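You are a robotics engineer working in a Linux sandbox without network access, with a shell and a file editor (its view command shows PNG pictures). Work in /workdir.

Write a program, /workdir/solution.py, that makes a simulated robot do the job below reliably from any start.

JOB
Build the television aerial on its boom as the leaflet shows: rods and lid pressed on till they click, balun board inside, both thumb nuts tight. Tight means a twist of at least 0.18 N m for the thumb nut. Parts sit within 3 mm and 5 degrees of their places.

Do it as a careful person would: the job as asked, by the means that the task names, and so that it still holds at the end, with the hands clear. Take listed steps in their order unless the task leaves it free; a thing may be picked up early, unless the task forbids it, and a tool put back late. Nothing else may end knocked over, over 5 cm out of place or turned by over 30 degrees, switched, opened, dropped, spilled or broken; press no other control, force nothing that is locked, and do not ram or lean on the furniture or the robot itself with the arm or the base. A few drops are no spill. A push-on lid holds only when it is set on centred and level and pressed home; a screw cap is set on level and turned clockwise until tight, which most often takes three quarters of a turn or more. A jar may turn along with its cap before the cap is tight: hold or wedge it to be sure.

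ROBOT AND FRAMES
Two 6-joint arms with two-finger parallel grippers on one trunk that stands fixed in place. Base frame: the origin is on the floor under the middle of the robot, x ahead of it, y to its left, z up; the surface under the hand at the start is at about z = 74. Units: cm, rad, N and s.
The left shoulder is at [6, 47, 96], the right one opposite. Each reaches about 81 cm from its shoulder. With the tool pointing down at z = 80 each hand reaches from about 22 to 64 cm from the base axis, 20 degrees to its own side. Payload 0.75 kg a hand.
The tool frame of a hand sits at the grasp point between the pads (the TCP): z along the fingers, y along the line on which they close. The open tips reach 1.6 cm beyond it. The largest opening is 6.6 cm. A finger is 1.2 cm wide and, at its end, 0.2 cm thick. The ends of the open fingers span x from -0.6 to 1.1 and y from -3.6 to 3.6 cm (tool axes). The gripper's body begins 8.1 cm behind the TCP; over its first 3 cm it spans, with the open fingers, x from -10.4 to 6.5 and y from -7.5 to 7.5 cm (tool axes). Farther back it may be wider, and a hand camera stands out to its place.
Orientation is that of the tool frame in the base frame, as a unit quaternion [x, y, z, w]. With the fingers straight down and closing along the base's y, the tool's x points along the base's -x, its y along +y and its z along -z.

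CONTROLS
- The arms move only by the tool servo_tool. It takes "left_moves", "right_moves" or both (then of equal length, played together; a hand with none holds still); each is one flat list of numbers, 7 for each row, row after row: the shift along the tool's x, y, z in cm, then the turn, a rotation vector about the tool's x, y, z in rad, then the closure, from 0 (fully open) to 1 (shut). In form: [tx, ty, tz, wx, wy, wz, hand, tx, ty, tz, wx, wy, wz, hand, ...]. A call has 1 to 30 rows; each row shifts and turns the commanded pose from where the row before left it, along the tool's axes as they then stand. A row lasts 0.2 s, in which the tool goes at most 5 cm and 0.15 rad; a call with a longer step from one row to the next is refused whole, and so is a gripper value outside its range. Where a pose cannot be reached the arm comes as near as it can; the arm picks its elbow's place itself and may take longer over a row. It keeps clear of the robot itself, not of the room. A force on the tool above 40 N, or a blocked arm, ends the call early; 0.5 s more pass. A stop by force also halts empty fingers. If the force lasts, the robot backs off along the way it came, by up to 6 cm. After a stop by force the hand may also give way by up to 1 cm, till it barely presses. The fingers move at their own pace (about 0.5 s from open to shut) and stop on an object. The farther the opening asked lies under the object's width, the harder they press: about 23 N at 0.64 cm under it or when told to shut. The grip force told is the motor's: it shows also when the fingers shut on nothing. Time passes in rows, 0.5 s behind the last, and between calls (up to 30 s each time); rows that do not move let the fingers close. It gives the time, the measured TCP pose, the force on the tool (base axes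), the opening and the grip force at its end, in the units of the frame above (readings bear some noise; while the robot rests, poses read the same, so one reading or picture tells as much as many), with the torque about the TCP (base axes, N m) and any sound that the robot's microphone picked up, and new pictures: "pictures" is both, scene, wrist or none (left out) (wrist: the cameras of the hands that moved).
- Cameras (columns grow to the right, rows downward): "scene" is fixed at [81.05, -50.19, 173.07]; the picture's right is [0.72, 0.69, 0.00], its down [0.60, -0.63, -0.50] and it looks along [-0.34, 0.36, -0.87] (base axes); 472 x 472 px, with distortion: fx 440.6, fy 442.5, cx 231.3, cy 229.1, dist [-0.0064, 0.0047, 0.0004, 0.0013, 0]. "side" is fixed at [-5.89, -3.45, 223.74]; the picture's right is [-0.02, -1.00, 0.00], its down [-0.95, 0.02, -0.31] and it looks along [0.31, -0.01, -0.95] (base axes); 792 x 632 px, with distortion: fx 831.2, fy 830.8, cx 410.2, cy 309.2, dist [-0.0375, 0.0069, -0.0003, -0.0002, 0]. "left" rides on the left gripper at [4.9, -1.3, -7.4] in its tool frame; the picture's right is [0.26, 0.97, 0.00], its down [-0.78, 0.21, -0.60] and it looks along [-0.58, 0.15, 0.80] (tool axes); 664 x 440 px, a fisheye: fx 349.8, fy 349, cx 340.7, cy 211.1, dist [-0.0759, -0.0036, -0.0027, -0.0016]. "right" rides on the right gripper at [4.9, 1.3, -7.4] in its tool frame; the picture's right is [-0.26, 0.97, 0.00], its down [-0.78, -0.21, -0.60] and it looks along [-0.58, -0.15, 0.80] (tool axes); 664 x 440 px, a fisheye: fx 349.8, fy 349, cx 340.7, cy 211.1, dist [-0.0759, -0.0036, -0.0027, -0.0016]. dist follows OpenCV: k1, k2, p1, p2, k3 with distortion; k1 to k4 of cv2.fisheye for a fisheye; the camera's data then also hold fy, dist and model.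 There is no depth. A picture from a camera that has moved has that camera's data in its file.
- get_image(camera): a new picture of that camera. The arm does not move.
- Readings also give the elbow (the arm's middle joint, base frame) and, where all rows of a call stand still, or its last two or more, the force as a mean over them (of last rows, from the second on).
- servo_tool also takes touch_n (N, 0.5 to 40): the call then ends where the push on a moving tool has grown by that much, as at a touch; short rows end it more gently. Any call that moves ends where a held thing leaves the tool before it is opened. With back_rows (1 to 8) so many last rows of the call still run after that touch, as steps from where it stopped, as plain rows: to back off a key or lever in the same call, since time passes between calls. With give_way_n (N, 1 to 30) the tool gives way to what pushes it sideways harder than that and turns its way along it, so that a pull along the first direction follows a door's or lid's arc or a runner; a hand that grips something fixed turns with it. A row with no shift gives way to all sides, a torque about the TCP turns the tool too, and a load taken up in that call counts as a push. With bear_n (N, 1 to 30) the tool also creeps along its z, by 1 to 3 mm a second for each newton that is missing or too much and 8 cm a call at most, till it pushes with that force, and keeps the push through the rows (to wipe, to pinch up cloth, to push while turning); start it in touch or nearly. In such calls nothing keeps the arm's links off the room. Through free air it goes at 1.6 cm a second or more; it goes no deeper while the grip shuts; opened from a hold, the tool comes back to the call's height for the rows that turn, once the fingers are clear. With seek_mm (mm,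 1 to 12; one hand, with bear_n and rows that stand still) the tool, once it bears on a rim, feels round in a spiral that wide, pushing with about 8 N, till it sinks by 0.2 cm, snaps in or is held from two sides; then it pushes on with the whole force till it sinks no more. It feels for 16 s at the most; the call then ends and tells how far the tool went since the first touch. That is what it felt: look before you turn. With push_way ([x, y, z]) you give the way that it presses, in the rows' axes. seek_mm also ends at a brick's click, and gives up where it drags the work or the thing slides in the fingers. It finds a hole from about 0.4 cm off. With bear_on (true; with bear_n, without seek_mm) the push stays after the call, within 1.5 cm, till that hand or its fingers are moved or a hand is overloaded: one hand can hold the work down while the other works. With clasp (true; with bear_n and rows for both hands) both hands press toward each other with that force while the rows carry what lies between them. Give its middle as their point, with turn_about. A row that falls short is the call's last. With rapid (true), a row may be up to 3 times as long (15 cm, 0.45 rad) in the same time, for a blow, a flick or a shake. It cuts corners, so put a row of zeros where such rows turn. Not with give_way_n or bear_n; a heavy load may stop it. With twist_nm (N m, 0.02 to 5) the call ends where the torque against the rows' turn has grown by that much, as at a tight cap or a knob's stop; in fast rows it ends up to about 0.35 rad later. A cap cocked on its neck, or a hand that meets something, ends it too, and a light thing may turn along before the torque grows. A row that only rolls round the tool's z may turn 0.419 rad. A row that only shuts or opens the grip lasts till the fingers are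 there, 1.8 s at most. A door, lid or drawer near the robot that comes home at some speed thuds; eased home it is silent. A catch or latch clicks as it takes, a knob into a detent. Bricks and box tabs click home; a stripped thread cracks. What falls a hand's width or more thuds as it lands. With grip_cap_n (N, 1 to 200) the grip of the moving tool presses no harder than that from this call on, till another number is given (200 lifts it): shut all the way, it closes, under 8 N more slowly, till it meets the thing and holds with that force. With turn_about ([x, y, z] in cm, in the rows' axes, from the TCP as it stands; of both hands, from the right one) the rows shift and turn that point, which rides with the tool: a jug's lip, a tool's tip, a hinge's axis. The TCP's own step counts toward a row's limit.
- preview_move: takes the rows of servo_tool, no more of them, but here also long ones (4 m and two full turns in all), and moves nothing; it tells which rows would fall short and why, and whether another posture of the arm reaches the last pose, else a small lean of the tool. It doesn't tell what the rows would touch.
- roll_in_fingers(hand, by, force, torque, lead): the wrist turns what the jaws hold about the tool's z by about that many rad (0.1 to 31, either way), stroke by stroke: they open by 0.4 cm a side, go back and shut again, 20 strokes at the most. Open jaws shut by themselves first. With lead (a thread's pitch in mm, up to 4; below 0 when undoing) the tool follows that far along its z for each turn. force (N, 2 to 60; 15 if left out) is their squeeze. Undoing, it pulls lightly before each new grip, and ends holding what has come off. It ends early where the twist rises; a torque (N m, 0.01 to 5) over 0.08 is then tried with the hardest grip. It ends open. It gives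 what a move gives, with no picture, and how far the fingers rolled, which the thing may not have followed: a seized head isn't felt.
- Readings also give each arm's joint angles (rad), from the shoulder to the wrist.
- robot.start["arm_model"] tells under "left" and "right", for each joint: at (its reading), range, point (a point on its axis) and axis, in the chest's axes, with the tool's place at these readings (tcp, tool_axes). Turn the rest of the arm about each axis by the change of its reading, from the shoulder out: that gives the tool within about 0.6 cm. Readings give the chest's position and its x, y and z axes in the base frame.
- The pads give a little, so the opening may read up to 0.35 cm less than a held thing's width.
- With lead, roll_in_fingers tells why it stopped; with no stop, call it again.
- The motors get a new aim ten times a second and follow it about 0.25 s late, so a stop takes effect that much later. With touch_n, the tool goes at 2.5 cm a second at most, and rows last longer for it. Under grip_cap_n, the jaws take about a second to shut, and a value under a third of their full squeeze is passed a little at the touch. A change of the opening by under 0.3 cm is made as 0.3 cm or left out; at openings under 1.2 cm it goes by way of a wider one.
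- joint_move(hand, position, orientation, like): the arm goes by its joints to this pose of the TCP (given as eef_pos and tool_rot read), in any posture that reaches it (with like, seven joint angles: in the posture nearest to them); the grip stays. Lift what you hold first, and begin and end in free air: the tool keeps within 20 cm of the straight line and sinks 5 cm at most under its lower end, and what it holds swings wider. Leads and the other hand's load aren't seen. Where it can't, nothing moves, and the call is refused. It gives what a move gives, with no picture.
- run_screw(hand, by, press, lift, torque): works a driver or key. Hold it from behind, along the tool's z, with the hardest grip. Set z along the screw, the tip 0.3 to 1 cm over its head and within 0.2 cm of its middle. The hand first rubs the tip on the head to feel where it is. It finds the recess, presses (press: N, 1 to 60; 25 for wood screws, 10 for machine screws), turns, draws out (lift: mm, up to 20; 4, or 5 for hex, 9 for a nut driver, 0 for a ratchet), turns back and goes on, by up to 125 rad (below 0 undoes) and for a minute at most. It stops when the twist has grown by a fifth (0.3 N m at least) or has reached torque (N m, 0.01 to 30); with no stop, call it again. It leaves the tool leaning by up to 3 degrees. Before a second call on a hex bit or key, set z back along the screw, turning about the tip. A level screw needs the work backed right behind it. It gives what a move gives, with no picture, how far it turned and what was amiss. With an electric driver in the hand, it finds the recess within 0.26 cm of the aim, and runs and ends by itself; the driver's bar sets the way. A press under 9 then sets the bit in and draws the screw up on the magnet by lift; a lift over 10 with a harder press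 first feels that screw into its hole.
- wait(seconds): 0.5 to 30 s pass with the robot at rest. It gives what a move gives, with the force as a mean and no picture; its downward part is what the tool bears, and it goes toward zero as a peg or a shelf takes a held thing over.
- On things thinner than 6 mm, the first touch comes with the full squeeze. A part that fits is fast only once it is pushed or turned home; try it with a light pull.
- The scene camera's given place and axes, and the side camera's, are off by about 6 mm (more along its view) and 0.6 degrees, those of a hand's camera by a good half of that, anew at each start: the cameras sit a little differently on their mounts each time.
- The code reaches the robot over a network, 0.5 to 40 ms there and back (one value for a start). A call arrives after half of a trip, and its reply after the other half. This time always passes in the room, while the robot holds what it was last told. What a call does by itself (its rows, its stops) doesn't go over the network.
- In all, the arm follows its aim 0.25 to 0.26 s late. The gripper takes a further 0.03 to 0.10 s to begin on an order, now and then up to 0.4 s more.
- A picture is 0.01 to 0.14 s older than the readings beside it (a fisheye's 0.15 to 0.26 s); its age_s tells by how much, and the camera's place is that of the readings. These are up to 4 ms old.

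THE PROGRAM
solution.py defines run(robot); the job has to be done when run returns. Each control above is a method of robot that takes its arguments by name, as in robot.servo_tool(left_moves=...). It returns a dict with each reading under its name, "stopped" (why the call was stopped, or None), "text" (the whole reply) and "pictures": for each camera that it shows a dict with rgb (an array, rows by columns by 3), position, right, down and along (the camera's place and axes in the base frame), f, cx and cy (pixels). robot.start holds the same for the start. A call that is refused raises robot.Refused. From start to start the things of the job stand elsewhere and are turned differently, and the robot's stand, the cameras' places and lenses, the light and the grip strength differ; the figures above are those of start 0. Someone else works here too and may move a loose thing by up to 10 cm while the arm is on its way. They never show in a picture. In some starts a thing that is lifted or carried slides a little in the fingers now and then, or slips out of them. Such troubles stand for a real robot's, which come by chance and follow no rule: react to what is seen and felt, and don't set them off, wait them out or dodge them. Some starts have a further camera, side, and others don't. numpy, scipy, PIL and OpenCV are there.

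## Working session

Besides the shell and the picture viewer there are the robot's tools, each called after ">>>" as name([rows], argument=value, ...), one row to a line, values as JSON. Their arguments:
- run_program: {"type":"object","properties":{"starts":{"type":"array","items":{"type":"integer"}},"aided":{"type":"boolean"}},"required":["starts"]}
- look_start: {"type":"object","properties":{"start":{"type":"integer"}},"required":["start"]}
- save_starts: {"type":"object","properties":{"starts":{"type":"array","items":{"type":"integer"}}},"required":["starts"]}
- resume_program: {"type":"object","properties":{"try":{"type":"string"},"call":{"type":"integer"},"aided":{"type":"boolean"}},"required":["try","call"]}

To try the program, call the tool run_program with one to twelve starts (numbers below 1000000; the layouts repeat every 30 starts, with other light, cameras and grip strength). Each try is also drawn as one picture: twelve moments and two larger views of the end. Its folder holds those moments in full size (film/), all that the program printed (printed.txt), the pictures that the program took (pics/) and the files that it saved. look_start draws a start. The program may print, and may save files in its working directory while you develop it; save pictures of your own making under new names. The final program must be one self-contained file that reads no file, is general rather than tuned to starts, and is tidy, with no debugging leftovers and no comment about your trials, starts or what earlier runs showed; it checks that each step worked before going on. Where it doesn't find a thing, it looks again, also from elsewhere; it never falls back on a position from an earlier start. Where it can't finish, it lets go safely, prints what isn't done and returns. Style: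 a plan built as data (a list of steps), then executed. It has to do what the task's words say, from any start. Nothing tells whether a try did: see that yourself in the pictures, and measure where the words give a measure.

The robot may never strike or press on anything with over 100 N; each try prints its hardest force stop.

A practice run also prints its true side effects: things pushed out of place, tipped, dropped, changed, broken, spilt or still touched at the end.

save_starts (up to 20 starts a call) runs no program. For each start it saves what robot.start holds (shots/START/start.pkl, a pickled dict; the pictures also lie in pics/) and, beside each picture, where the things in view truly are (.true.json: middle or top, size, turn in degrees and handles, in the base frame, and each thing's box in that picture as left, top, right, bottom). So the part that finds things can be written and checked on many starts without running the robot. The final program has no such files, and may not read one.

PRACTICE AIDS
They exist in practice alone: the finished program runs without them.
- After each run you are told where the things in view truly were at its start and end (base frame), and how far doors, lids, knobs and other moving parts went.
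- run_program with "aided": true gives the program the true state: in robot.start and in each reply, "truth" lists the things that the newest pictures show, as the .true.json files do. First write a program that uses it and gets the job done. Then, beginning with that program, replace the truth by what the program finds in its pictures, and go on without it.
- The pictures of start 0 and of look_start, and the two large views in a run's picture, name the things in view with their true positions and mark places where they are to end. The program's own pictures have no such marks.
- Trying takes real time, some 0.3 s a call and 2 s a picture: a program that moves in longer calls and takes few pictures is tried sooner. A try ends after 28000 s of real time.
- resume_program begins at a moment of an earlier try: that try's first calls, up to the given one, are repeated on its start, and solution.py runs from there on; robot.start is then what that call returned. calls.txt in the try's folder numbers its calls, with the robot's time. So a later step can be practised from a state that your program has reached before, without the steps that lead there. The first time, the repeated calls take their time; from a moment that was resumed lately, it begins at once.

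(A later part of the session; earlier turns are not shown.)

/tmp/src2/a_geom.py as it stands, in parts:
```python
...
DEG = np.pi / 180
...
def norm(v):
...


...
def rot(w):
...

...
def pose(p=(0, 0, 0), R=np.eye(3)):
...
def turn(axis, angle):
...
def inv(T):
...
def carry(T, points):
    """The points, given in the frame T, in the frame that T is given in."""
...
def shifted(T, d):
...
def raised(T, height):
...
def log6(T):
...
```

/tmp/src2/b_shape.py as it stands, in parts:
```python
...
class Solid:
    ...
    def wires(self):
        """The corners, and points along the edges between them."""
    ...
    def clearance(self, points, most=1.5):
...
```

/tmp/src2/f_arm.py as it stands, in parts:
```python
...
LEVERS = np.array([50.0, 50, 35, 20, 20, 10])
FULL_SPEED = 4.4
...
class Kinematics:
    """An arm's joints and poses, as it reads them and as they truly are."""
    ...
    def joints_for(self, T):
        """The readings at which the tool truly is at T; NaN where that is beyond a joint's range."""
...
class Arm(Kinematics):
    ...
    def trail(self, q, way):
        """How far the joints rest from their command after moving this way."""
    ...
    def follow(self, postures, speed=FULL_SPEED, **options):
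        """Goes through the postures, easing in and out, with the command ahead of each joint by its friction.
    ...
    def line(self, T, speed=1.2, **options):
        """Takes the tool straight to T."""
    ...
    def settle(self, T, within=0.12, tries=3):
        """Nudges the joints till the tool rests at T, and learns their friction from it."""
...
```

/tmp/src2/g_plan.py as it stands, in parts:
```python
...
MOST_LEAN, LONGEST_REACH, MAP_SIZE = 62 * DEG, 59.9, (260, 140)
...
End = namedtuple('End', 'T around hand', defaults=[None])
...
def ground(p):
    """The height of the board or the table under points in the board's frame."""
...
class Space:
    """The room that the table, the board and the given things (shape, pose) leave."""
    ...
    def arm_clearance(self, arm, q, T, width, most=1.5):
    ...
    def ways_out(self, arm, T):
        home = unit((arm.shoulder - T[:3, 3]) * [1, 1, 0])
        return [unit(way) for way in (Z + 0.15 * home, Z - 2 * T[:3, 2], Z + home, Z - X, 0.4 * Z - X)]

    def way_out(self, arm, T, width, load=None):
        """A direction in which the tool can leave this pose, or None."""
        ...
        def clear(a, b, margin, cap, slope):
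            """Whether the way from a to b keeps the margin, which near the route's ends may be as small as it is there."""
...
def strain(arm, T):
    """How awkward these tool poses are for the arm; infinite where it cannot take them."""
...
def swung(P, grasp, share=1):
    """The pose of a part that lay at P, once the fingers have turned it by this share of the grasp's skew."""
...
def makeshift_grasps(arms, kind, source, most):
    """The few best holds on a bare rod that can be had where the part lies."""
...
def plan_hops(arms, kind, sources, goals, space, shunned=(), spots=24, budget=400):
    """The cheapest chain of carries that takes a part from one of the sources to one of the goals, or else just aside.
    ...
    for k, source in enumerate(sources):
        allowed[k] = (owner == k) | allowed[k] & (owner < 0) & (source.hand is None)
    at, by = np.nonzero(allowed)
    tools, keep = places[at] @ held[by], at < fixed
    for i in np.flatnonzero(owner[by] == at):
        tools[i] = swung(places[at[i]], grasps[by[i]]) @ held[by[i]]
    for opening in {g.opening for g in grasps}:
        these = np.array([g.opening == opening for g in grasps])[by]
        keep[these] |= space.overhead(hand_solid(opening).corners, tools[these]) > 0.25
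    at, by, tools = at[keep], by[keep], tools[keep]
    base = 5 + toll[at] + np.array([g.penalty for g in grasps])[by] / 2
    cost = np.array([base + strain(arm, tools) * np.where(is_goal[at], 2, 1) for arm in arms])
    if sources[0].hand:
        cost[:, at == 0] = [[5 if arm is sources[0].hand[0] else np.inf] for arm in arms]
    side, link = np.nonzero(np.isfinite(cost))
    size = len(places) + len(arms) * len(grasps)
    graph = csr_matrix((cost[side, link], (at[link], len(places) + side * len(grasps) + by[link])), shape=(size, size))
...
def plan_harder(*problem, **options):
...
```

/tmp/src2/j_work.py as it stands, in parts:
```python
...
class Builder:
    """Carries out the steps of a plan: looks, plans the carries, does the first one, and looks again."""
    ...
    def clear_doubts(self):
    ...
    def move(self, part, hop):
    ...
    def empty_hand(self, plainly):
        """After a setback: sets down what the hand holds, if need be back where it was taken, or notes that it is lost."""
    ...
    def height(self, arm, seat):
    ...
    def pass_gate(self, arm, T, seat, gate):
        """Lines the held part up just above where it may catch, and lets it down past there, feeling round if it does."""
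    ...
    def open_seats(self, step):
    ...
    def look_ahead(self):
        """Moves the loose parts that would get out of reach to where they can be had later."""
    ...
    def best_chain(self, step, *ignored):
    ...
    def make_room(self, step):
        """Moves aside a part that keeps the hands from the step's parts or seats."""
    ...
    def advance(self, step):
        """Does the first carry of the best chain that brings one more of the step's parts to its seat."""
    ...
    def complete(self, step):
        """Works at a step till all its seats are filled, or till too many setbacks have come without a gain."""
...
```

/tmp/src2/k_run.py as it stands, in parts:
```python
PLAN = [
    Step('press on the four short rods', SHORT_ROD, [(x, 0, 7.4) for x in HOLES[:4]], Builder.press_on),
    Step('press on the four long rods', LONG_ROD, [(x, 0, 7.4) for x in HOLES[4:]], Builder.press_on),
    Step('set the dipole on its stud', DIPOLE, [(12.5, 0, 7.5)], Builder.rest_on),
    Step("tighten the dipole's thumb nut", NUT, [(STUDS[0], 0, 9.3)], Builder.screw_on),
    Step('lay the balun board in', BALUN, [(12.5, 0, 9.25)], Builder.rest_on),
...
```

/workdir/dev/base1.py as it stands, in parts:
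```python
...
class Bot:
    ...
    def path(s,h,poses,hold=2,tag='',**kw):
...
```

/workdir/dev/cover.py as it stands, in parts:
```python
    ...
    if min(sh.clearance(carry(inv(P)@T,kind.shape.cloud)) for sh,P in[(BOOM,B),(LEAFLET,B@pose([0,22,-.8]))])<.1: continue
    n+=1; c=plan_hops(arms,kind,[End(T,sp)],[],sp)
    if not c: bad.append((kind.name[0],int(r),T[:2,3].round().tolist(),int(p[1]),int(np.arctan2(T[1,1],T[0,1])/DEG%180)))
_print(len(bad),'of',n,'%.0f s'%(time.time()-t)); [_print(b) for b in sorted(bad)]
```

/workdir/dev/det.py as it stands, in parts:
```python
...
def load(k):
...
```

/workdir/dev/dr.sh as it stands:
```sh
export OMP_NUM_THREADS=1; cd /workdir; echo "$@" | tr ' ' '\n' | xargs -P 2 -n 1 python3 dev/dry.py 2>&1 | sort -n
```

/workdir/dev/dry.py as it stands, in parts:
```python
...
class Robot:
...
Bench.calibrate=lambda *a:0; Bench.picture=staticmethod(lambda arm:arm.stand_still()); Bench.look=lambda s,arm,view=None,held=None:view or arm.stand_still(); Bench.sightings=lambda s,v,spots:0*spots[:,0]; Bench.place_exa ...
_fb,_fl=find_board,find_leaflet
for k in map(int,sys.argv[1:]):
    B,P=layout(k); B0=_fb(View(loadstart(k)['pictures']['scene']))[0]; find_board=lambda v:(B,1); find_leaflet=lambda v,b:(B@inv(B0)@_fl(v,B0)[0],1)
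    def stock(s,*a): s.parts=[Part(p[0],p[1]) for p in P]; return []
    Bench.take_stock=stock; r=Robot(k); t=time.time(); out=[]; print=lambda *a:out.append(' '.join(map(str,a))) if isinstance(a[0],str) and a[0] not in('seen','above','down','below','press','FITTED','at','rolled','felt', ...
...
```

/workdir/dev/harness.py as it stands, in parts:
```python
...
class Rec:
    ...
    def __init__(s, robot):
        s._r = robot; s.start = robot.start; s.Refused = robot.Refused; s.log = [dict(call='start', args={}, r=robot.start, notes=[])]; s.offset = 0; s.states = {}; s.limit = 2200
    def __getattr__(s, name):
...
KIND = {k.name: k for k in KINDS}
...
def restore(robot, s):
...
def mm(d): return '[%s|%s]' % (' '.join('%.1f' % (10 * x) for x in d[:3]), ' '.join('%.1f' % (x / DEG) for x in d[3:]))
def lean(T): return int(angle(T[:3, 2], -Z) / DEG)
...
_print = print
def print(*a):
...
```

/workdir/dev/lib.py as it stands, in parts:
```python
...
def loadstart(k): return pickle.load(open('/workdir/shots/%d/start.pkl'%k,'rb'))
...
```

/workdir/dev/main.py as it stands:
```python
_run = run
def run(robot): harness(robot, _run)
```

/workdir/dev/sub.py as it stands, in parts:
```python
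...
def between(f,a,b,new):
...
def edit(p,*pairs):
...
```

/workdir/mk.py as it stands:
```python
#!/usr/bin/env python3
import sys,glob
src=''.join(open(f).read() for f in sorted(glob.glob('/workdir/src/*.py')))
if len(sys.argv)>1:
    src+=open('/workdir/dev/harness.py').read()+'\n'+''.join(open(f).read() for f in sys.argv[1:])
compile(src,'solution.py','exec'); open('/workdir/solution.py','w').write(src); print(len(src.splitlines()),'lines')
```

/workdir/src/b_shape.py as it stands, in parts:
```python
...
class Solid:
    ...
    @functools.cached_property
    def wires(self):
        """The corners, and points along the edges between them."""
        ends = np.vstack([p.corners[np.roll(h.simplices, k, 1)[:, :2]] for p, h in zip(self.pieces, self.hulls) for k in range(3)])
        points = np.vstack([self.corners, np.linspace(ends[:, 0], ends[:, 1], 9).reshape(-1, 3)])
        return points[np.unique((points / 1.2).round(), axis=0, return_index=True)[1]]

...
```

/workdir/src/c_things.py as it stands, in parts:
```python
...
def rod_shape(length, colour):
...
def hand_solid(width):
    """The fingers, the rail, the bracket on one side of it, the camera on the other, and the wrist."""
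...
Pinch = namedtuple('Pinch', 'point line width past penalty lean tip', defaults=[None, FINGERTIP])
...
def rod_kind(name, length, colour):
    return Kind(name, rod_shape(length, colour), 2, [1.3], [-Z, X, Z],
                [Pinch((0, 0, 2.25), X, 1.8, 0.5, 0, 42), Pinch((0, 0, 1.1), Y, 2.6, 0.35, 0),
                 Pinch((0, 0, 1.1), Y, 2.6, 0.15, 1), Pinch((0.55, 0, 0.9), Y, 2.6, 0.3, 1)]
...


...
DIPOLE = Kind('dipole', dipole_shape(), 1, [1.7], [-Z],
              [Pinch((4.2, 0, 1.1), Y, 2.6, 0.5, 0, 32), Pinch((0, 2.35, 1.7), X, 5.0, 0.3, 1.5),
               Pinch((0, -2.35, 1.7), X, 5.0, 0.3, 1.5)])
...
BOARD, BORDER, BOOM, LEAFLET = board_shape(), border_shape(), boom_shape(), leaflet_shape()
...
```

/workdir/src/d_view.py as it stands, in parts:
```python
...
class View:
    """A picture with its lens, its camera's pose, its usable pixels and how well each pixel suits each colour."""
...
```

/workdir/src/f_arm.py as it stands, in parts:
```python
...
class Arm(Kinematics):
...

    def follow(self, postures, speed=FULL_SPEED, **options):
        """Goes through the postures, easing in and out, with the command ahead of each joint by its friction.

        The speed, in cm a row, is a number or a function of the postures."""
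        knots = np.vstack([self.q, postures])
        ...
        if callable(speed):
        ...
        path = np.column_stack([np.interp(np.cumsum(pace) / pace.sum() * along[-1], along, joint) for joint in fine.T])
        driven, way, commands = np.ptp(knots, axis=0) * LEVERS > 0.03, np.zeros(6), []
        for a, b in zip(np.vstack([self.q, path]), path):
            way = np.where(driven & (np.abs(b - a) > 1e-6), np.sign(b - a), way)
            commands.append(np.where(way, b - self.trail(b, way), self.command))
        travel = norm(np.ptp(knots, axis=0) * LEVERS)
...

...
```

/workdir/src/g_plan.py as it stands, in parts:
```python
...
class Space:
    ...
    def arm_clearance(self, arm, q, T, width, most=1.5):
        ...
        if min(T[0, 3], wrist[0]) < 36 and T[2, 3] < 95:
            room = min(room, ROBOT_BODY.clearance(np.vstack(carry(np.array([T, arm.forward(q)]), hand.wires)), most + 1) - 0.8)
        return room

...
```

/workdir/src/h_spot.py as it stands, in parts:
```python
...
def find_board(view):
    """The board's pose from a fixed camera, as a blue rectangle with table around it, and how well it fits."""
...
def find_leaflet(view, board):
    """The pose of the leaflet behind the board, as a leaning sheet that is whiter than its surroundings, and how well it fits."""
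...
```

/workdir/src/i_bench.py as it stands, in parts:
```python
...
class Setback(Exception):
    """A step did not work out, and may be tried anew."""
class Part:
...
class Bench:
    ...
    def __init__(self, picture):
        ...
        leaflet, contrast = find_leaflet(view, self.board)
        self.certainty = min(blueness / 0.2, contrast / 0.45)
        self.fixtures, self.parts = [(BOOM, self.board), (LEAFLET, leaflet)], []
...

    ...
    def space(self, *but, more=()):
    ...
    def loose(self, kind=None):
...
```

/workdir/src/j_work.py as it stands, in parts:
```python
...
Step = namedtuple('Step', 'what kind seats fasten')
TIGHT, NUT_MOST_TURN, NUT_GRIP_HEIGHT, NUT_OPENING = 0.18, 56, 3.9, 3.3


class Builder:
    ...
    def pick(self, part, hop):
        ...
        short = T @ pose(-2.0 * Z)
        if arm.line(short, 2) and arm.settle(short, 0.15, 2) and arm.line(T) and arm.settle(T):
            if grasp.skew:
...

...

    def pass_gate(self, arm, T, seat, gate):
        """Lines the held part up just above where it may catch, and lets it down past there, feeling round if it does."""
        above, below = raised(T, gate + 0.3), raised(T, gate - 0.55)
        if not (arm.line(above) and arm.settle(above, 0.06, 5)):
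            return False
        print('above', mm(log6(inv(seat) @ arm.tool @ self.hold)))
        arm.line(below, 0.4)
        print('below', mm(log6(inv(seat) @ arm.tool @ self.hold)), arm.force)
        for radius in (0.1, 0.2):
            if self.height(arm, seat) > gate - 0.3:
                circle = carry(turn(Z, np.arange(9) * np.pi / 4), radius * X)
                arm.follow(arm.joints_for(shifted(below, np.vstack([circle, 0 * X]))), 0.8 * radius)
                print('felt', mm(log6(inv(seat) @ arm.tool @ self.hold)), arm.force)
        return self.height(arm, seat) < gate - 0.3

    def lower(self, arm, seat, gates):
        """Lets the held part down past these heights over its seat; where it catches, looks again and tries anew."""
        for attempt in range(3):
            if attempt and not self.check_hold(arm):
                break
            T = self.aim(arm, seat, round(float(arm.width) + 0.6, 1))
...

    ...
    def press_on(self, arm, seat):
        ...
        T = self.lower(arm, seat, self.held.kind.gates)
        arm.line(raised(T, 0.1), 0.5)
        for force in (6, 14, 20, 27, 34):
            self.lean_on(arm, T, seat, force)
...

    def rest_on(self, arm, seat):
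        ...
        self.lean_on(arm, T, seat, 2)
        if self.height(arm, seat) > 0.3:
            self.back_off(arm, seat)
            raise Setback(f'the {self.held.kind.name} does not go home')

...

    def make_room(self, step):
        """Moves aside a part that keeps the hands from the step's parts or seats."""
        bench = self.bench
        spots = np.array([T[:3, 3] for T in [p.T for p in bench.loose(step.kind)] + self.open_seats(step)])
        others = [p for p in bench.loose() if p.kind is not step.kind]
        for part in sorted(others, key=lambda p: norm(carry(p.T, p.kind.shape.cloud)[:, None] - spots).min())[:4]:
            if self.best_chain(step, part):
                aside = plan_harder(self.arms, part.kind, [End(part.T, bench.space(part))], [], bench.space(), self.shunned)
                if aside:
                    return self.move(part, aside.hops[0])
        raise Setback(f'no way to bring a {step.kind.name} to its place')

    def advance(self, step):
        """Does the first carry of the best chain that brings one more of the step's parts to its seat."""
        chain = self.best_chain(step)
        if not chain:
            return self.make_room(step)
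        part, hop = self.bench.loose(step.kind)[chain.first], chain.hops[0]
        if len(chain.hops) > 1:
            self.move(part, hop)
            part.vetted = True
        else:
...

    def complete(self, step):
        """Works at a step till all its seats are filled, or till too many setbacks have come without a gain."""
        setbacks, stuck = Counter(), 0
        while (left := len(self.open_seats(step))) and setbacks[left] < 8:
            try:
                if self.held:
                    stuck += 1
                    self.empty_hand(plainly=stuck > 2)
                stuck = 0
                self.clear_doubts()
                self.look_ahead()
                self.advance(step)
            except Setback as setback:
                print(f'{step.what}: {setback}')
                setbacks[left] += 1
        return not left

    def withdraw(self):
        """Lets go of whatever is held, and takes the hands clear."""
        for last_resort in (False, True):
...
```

```bash
cd /workdir && export OMP_NUM_THREADS=1 && python3 - <<'E'
import sys; sys.path.append('/workdir/dev')
from sub import edit
edit('c',('''                + [Pinch((0, y, 2.3), rot(roll * DEG * Y) @ X, 0.8, 0.45, y + abs(np.sin(2 * roll * DEG)))
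                   for y in (3.0, 5.0) for roll in range(0, 180, 15)])''','''                + [Pinch((0, y, 2.3), rot(roll * DEG * Y) @ X, 0.8, past, y + abs(np.sin(2 * roll * DEG)) + 8 * (0.45 - past))
                   for y in (3.0, 4.5, length / 2 - 1.1) for roll in range(0, 180, 15) for past in (0.45, 0.28)])'''))
E
timeout 550 python3 dev/cover.py 200
```

```text
13 of 200 164 s
('l', 0, [52.0, -15.0], 6, 10)
('l', 0, [52.0, 8.0], 5, 168)
('l', 0, [53.0, -6.0], 7, 21)
('l', 1, [57.0, 10.0], 8, 83)
('l', 1, [60.0, 3.0], 14, 5)
('l', 1, [61.0, 0.0], 16, 95)
('l', 1, [62.0, 3.0], 17, 89)
('l', 1, [62.0, 8.0], 17, 106)
('l', 1, [64.0, -1.0], 16, 93)
('l', 2, [70.0, 2.0], 18, 82)
('s', 1, [55.0, 1.0], 10, 37)
('s', 1, [65.0, 9.0], 17, 120)
('s', 2, [60.0, -2.0], 13, 15)
```

```bash
cd /workdir && export OMP_NUM_THREADS=1 && python3 - <<'E'
import sys; sys.path.append('/workdir/dev')
from sub import edit
edit('/workdir/dev/cover.py',("c=plan_hops(arms,kind,[End(T,sp)],[],sp)","c=plan_harder(arms,kind,[End(T,sp)],[],sp); c or BAD.append((kind.name,T,B))"),("bad=[];","bad=[]; BAD=[];"),("_print(len(bad)","pickle.dump(BAD,open('/tmp/bad.pkl','wb')); _print(len(bad)"))
E
timeout 550 python3 dev/cover.py 200 | head -1; cat > /tmp/w.py <<'E'
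__name__='x'; exec(open('/workdir/dev/plantest.py').read())
S=loadstart(0); arms=[Kinematics(S,s) for s in('left','right')]
for name,P,B in pickle.load(open('/tmp/bad.pkl','rb')):
    kind=KIND[name]; LF=B@pose([0,22,-.8]); sp=Space(B,[(BOOM,B),(LEAFLET,LF)]); out={}
    G=[g._replace(skew=sk*DEG) for g in kind.grasps if -(P@g.T)[2,2]>np.cos(MOST_LEAN) for sk in (range(-48,49,12) if g.penalty>=3 and abs((P@g.T)[2,1])<.3 else [0])]
    TT=np.array([swung(P,g)@g.T for g in G])
    for arm in arms:
        why=Counter()
        for i in np.flatnonzero(np.isfinite(strain(arm,TT))):
            g,T=G[i],TT[i]; op=next((o for o in ((2.2,3,4) if g.skew else [g.opening]) if hand_solid(o).clearance(carry(inv(T)@P,kind.shape.cloud))>(.3 if g.skew else 0)),None)
            if op is None: why['self']+=1; continue
            h=hand_solid(op); c=carry(sp.back@T,h.corners)
            if (c[:,2]-ground(c)).min()<0.05: why['gnd']+=1; continue
            if sp.clearance(h,T)<0.2: why['leaf' if h.clearance(carry(inv(T)@LF,LEAFLET.cloud))<.2 else 'boom']+=1; continue
            if g.skew and not all(sp.clearance(kind.shape,raised(swung(P,g,s),.1),floor=False)>.2 for s in(.5,1)): why['swing']+=1; continue
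            q=arm.joints_for(T)
            if sp.arm_clearance(arm,q,T,op)<0.2: why['forearm']+=1; continue
            if sp.way_out(arm,T@pose(-2.5*Z),op) is None: why['leave']+=1; continue
            if sp.way_out(arm,T,g.width,(kind.shape,inv(g.T))) is None: why['leave2']+=1; continue
            why['ok']+=1
        out[arm.side[0]]=dict(why)
    _print(name[0],P[:2,3].round(),carry(inv(B),P[:3,3])[:2].round(),'up',P[:3,2].round(1),int(np.arctan2(P[1,1],P[0,1])/DEG%180),out)
E
python3 /tmp/w.py
```

```text
8 of 200 210 s
s [55.  1.] [1. 9.] up [ 0.6 -0.8  0. ] 37 {'l': {'boom': 46, 'gnd': 301, 'ok': 1, 'self': 58}, 'r': {'gnd': 791, 'self': 147, 'ok': 11, 'boom': 454, 'leave': 2}}
l [64. -1.] [-1. 18.] up [-1.  -0.1  0. ] 93 {'l': {'gnd': 208, 'self': 65, 'swing': 40, 'ok': 2}, 'r': {'self': 80, 'swing': 61, 'gnd': 238, 'ok': 3, 'boom': 4}}
s [60. -2.] [-6. 14.] up [ 0. -0. -1.] 15 {'l': {'self': 43, 'boom': 37, 'gnd': 264}, 'r': {'boom': 234, 'gnd': 647, 'leave': 1, 'self': 65, 'ok': 8}}
l [ 52. -15.] [17.  6.] up [0. 0. 1.] 10 {'l': {'boom': 3}, 'r': {'boom': 2434, 'gnd': 171, 'leave2': 547, 'self': 781, 'leave': 25, 'ok': 74, 'swing': 38}}
l [60.  3.] [-6. 14.] up [ 0.1 -1.   0. ] 5 {'l': {'self': 109, 'gnd': 322, 'boom': 146, 'ok': 1}, 'r': {'gnd': 320, 'self': 79, 'boom': 147, 'ok': 1}}
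l [62.  3.] [-1. 16.] up [ 1.  -0.  -0.2] 89 {'l': {'boom': 68, 'gnd': 66, 'self': 74, 'swing': 33, 'ok': 2}, 'r': {'self': 5, 'swing': 4, 'gnd': 9, 'boom': 6}}
l [70.  2.] [-4. 19.] up [-0.  0. -1.] 82 {'l': {}, 'r': {}}
l [61.  0.] [-8. 15.] up [1.  0.1 0. ] 95 {'l': {'gnd': 202, 'self': 68, 'swing': 65, 'ok': 5, 'boom': 2}, 'r': {'self': 48, 'gnd': 88, 'boom': 14, 'swing': 20, 'ok': 8}}
```

```bash
cd /workdir && export OMP_NUM_THREADS=1 && sed -i 's/tools\[these\]) > 0.25/tools[these]) > 0.04/' src/g_plan.py && cat > /tmp/w2.py <<'E'
__name__='x'; exec(open('/workdir/dev/plantest.py').read())
S=loadstart(0); arms=[Kinematics(S,s) for s in('left','right')]
for name,P,B in pickle.load(open('/tmp/bad.pkl','rb')):
    kind=KIND[name]; LF=B@pose([0,22,-.8]); sp=Space(B,[(BOOM,B),(LEAFLET,LF)]); t=time.time()
    c=plan_harder(arms,kind,[End(P,sp)],[],sp); m=makeshift_grasps(arms,kind,End(P,sp),80)
    _print(name[0],P[:2,3].round(),bool(c),len(m),[(lean(P@g.T),round(g.skew/DEG),g.opening) for g in m][:8],'%.1f'%(time.time()-t))
E
python3 /tmp/w2.py
```

```text
s [55.  1.] True 14 [(31, 0, 1.7), (24, 0, 1.7), (24, 0, 1.7), (50, 0, 1.7), (51, 0, 1.7), (17, -24, 2.2), (24, 12, 2.2), (33, 24, 2.2)] 5.7
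l [64. -1.] False 5 [(42, 0, 1.7), (42, 0, 1.7), (31, 0, 1.7), (31, 0, 1.7), (31, 0, 1.7)] 14.1
s [60. -2.] True 8 [(24, 0, 1.7), (24, -12, 2.2), (24, 12, 2.2), (17, -12, 2.2), (24, 24, 2.2), (17, -24, 2.2), (24, 24, 2.2), (17, -24, 2.2)] 3.5
l [ 52. -15.] False 80 [(9, 0, 1.7), (9, 0, 1.7), (17, 0, 1.7), (17, 0, 1.7), (31, 0, 1.7), (9, 0, 1.7), (9, 0, 1.7), (9, 12, 2.2)] 5.4
l [60.  3.] True 2 [(31, 0, 1.7), (33, 24, 2.2)] 2.2
l [62.  3.] False 2 [(43, 0, 1.7), (43, 0, 1.7)] 2.2
l [70.  2.] False 0 [] 1.3
l [61.  0.] True 13 [(42, 0, 1.7), (42, 0, 1.7), (51, 0, 1.7), (33, 0, 1.7), (31, 0, 1.7), (41, 0, 1.7), (41, 0, 1.7), (48, 0, 1.7)] 3.0
```

```bash
cd /workdir && export OMP_NUM_THREADS=1 && sed -i 's/Z - X, 0.4 \* Z - X)\]/Z - X, 0.4 * Z - X, 0.4 * Z + X)]/' src/g_plan.py && cat > /tmp/w.py <<'E'
__name__='x'; exec(open('/workdir/dev/plantest.py').read())
s=pickle.load(open('/tmp/stuck17.pkl','rb')); b=restore(None,s); bench=b.bench; step=PLAN[2]
show=lambda c:c and (round(c.cost,1),[(h.arm.side[0],h.grasp.width,lean(h.source@h.grasp.T),lean(h.target@h.grasp.T),h.target[:2,3].round().tolist(),int(np.arctan2(h.target[1,0],h.target[0,0])/DEG)) for h in c.hops])
t=time.time(); _print(show(b.best_chain(step)),time.time()-t)
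for p in bench.loose():
    if p.kind is not DIPOLE: t=time.time(); _print(p.kind.name,p.T[:2,3].round(),show(b.best_chain(step,p)),time.time()-t)
d=bench.loose(DIPOLE)[0]; sp=bench.space()
for spots,budget in((24,3000),(80,3000),(200,3000)):
    t=time.time(); _print(spots,show(plan_hops(b.arms,DIPOLE,[End(d.T,bench.space(d))],[End(T,sp) for T in b.open_seats(step)],sp,spots=spots,budget=budget)),time.time()-t)
sp=bench.space(d); _print(show(plan_harder(b.arms,DIPOLE,[End(d.T,bench.space(d))],[End(T,sp) for T in b.open_seats(step)],sp)),time.time()-t)
E
python3 /tmp/w.py
```

```text
None 6.350963592529297
balun board [36. 41.] None 3.698699951171875
reflector [ 49. -35.] None 2.7050302028656006
lid [33. 30.] None 3.4365222454071045
thumb nut [ 40. -46.] None 2.766066312789917
thumb nut [ 34. -19.] (np.float64(29.9), [('l', 5.0, 19, 19, [33.0, -16.0], 29), ('r', 2.6, 9, 9, [46.0, -15.0], -89)]) 1.276115894317627
24 None 3.0072884559631348
80 None 3.3679075241088867
200 None 3.226940393447876
None 11.778724670410156
```

```bash
cd /workdir && export OMP_NUM_THREADS=1 && python3 - <<'E'
import sys; sys.path.append('/workdir/dev')
from sub import edit
edit('b',('def wires(self):','def cloud(self):'))
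edit('g',('hand.wires','hand.cloud'))
edit('c',("rod_shape(length, colour), 2, [1.3],","rod_shape(length, colour), 2, [1.3, 0.68],"))
edit('f',('def follow(self, postures, speed=FULL_SPEED, **options):','def follow(self, postures, speed=FULL_SPEED, slack=0.03, **options):'),
('''        The speed, in cm a row, is a number or a function of the postures."""''','''        The speed, in cm a row, is a number or a function of the postures. The waist is left at ease, so that it does not
        creep, where it would move the hand by less than the slack."""'''),
('''        driven, way, commands = np.ptp(knots, axis=0) * LEVERS > 0.03, np.zeros(6), []
''','''        driven, way, commands = np.ptp(knots, axis=0) * LEVERS > np.r_[slack, np.full(5, 0.03)], np.zeros(6), []
'''),
("np.where(way, b - self.trail(b, way), self.command))","np.where(way, b - self.trail(b, way), np.r_[self.q[0], self.command[1:]]))"))
edit('j',(('    def pass_gate','    def lower'),'''    def pass_gate(self, arm, T, seat, gate):
        """Lines the held part up just above where it may catch, and lets it down past there, feeling round if it does."""
        above, below = raised(T, gate + 0.3), raised(T, gate - 0.55)

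        def through():
            return self.height(arm, seat) < gate - 0.3

        for radius in (0.15, 0.25):
            if through() or not (arm.line(above) and arm.settle(above, 0.06, 5)):
                break
            print('above', mm(log6(inv(seat) @ arm.tool @ self.hold)))
            arm.line(below, 0.4, slack=0.13)
            print('below', mm(log6(inv(seat) @ arm.tool @ self.hold)), arm.force)
            if not through():
                circle = carry(turn(Z, np.arange(9) * np.pi / 4), radius * X)
                arm.follow(arm.joints_for(shifted(below, np.vstack([circle, 0 * X]))), 0.8 * radius)
                print('felt', mm(log6(inv(seat) @ arm.tool @ self.hold)), arm.force)
        return through()

'''),
("        arm.line(raised(T, 0.1), 0.5)\n","        if self.height(arm, seat) > 0.3:\n            arm.line(raised(T, 0.1), 0.5)\n"),
("arm.line(T) and arm.settle(T):","arm.line(T) and arm.settle(T, tries=4):"),
(('    def make_room','    def advance'),'''    def make_room(self, step):
        """Moves aside a part that keeps the hands from the step's parts, their seats or a place in between."""
        bench = self.bench
        spots = np.array([T[:3, 3] for T in [p.T for p in bench.loose(step.kind)] + self.open_seats(step)])
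        others = [p for p in bench.loose() if p.kind is not step.kind]
        for part in sorted(others, key=lambda p: norm(carry(p.T, p.kind.shape.cloud)[:, None] - spots).min()):
            chain = self.best_chain(step, part)
            if chain:
                needed = [thing for hop in chain.hops for T in (hop.source, hop.target)
                          for thing in ((step.kind.shape, T), (hand_solid(hop.grasp.opening), T @ hop.grasp.T))]
                source = End(part.T, bench.space(part))
                aside = plan_harder(self.arms, part.kind, [source], [], bench.space(more=needed), self.shunned)
                if aside:
                    self.move(part, aside.hops[0])
                    part.vetted = True
                    return
        for part in bench.loose(step.kind):
            part.doubted = True
        raise Setback(f'no way to bring a {step.kind.name} to its place')

'''),
(('    def complete','    def withdraw'),'''    def complete(self, step):
        """Works at a step till all its seats are filled, or till too many carries and setbacks have come without a gain."""
        effort, stuck = Counter(), 0
        while (left := len(self.open_seats(step))) and effort[left] < PATIENCE:
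            effort[left] += 1
            try:
                if self.held:
                    stuck += 1
                    self.empty_hand(plainly=stuck > 2)
                stuck = 0
                self.clear_doubts()
                self.look_ahead()
                self.advance(step)
            except Setback as setback:
                print(f'{step.what}: {setback}')
                effort[left] += 1
        return not left

'''),
("NUT_OPENING = 0.18, 56, 3.9, 3.3\n","NUT_OPENING = 0.18, 56, 3.9, 3.3\nPATIENCE = 26\n"))
E
cat >> dev/dry.py <<'E'
E
python3 - <<'E'
import sys; sys.path.append('/workdir/dev')
from sub import edit
edit('/workdir/dev/dry.py',("def stock(s,*a): s.parts=[Part(p[0],p[1]) for p in P]; return []","def stock(s,*a): s.parts=s.parts+GONE[:] if s.parts else [Part(p[0],p[1]) for p in P]; [setattr(p,'doubted',False) for p in GONE]; GONE.clear(); return []"),
("_fb,_fl=","GONE=[]; _cd=Builder.clear_doubts\ndef cd(b): GONE.extend(p for p in b.bench.parts if p.doubted); _cd(b)\nBuilder.clear_doubts=cd\n_fb,_fl="))
E
timeout 570 sh dev/dr.sh 4 17 23 18
```

```text
4 sim 1076 cpu 138 36 tR45 sL11 sL45 lR36m sL00* sR00 sL54 sL00* sR00 sL54 sL00* sL45 sR00 sR45 sL11* lR00* lL33m lR00* lR00 lR54 lR11* lR00 lR54 lR22* dL11 dR33 dR00* tR00* bL11 bR00* lL00 lR11* rR00* tR45 tR54 tR00* []
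17 sim 961 cpu 109 32 tR54 sL54 sL00* sR45 sL00* sL36 sL00* sR00 sL54 sL00* lL11 lR11* lR45 lR11* lR55m lL11* lR11 lR54 lR22* ROOM tR00 dL22 dR11* tR00* bL11 bR00* lL00 lR11* rR00* tR00 tR54 tR00* []
18 sim 1004 cpu 100 34 lR11m sR45 sL00* sR00 sR45 sL00* sL11 sL54 sL00* sR00 sL54 sL11* lR45 lR00* lL33m lR00* lR00 lR54 lR11* lR11 lR54 lR22* dL22 dR11 dR00* tR45 tR00* bL11 bR00* lL00 lR11* rR00* tR54 tR00* []
23 sim 998 cpu 96 33 lL33m sL00 sL54 sL00* sL11 sL54 sL11* sR00 sL54 sL00* sR00 sL54 sL00* lR11* lL00* lL45 lL11* lR22 lR54 lR33* dL22 dR00* tR11 tR54 tR00* bL00 bR00* lL22 lL00 lR00* rR00* tR45 tR00* []
```

```bash
cd /workdir && export OMP_NUM_THREADS=1 && cat > /tmp/l.py <<'E'
exec(open('/workdir/dev/lib.py').read())
out=[]
for k in range(30):
    S=loadstart(k); row=[]
    for c in('scene','side'):
        if c not in S['pictures']: continue
        v=View(S['pictures'][c]); B,b=find_board(v); T,s=find_leaflet(v,B); d=log6(inv(B)@T); row.append('%.2f %.2f (%.1f %.1f %.0f)'%(b/.2,s/.45,d[0],d[1],d[5]/DEG))
    _print(k,' | '.join(row))
E
python3 /tmp/l.py; ./mk.py dev/main.py; sed -i 's/s.limit = 2200/s.limit = 2600/' dev/harness.py; ./mk.py dev/main.py
```

```text
0 2.71 1.49 (-7.0 20.3 1) | 1.36 2.22 (-6.4 21.0 1)
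1 1.45 2.22 (-13.0 21.5 -5) | 1.26 2.22 (-13.4 21.3 -4)
2 1.80 2.18 (6.2 23.2 -5) | 2.27 1.81 (5.5 22.2 -5)
3 2.61 1.61 (-1.4 23.0 9) | 1.38 1.81 (-0.7 23.7 8)
4 2.68 1.92 (4.9 22.3 1) | 1.81 2.22 (5.5 23.2 2)
5 2.73 2.17 (-2.8 22.5 5) | 1.43 2.15 (-2.8 23.2 5)
6 1.74 1.85 (0.6 23.8 -4) | 2.84 2.18 (-0.0 23.5 -4)
7 1.91 2.08 (-3.2 21.7 -7) | 1.51 2.22 (-3.5 21.7 -7)
8 2.61 1.42 (-1.8 23.3 5) | 1.66 2.10 (-1.1 24.2 5)
9 2.80 1.91 (2.4 21.8 -2) | 1.44 2.22 (2.4 21.8 -1)
10 2.10 1.84 (-0.0 21.5 -2) | 2.99 2.06 (-0.7 20.7 -2)
11 2.98 1.76 (7.3 21.2 4) | 1.44 2.22 (7.3 21.8 4)
12 2.10 2.22 (7.3 22.5 5) | 1.21 2.22 (6.6 23.0 5)
13 1.48 2.22 (-7.1 20.7 -1) | 2.17 1.90 (-7.4 20.8 -1)
14 2.71 1.62 (8.7 21.3 -2) | 1.84 2.13 (7.6 22.2 -2)
15 3.02 1.48 (1.0 23.7 -5) | 2.04 2.12 (1.0 24.2 -6)
16 1.31 2.18 (3.1 22.7 10) | 2.62 1.88 (2.1 22.7 8)
17 2.82 2.20 (2.4 23.3 -4) | 1.46 2.08 (1.0 22.5 -3)
18 2.32 1.97 (-4.6 23.2 -8) | 1.87 2.22 (-5.7 24.2 -10)
19 2.88 1.44 (3.1 21.5 -7) | 1.76 2.22 (2.8 22.2 -6)
20 2.83 1.40 (8.7 22.5 7) | 1.72 2.22 (8.0 23.8 9)
21 2.67 1.39 (10.1 22.0 -4) | 1.47 2.22 (10.1 22.5 -5)
22 1.34 2.21 (8.7 22.0 5) | 2.18 1.70 (8.0 21.7 6)
23 1.85 1.92 (-6.4 21.5 -1) | 2.99 1.88 (-7.8 20.0 0)
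24 2.59 1.59 (1.7 20.5 -2) | 0.93 2.22 (1.0 21.0 -1)
25 3.18 1.63 (1.4 21.8 5) | 1.75 1.56 (1.7 22.0 7)
26 2.83 2.01 (-8.4 23.3 -5) | 1.47 2.22 (-8.5 23.8 -5)
27 2.06 1.60 (7.3 22.2 -2) | 2.22 2.17 (7.6 22.2 -2)
28 3.04 1.72 (-5.3 21.0 2) | 2.44 2.22 (-5.3 21.5 2)
29 2.26 1.92 (2.1 23.8 -1) | 1.69 2.22 (2.1 24.0 -1)
2175 lines
2175 lines
```

```bash
cd /workdir && export OMP_NUM_THREADS=1 && sed -i 's|contrast / 0.45|contrast / 0.55|' src/i_bench.py && ./mk.py dev/main.py && rm -rf /tmp/srcA && cp -r src /tmp/srcA && (SRC=/tmp/srcA nohup nice -n 19 sh -c 'for k in 27 0 1 2 3 5 6 7 8 9 10 11 12 13 14 15 16 19 20 21 22 24 25 26 28 29; do timeout 900 python3 dev/dry.py $k; done' > /tmp/dry3.txt 2>&1 &)
```

```text
2175 lines
```

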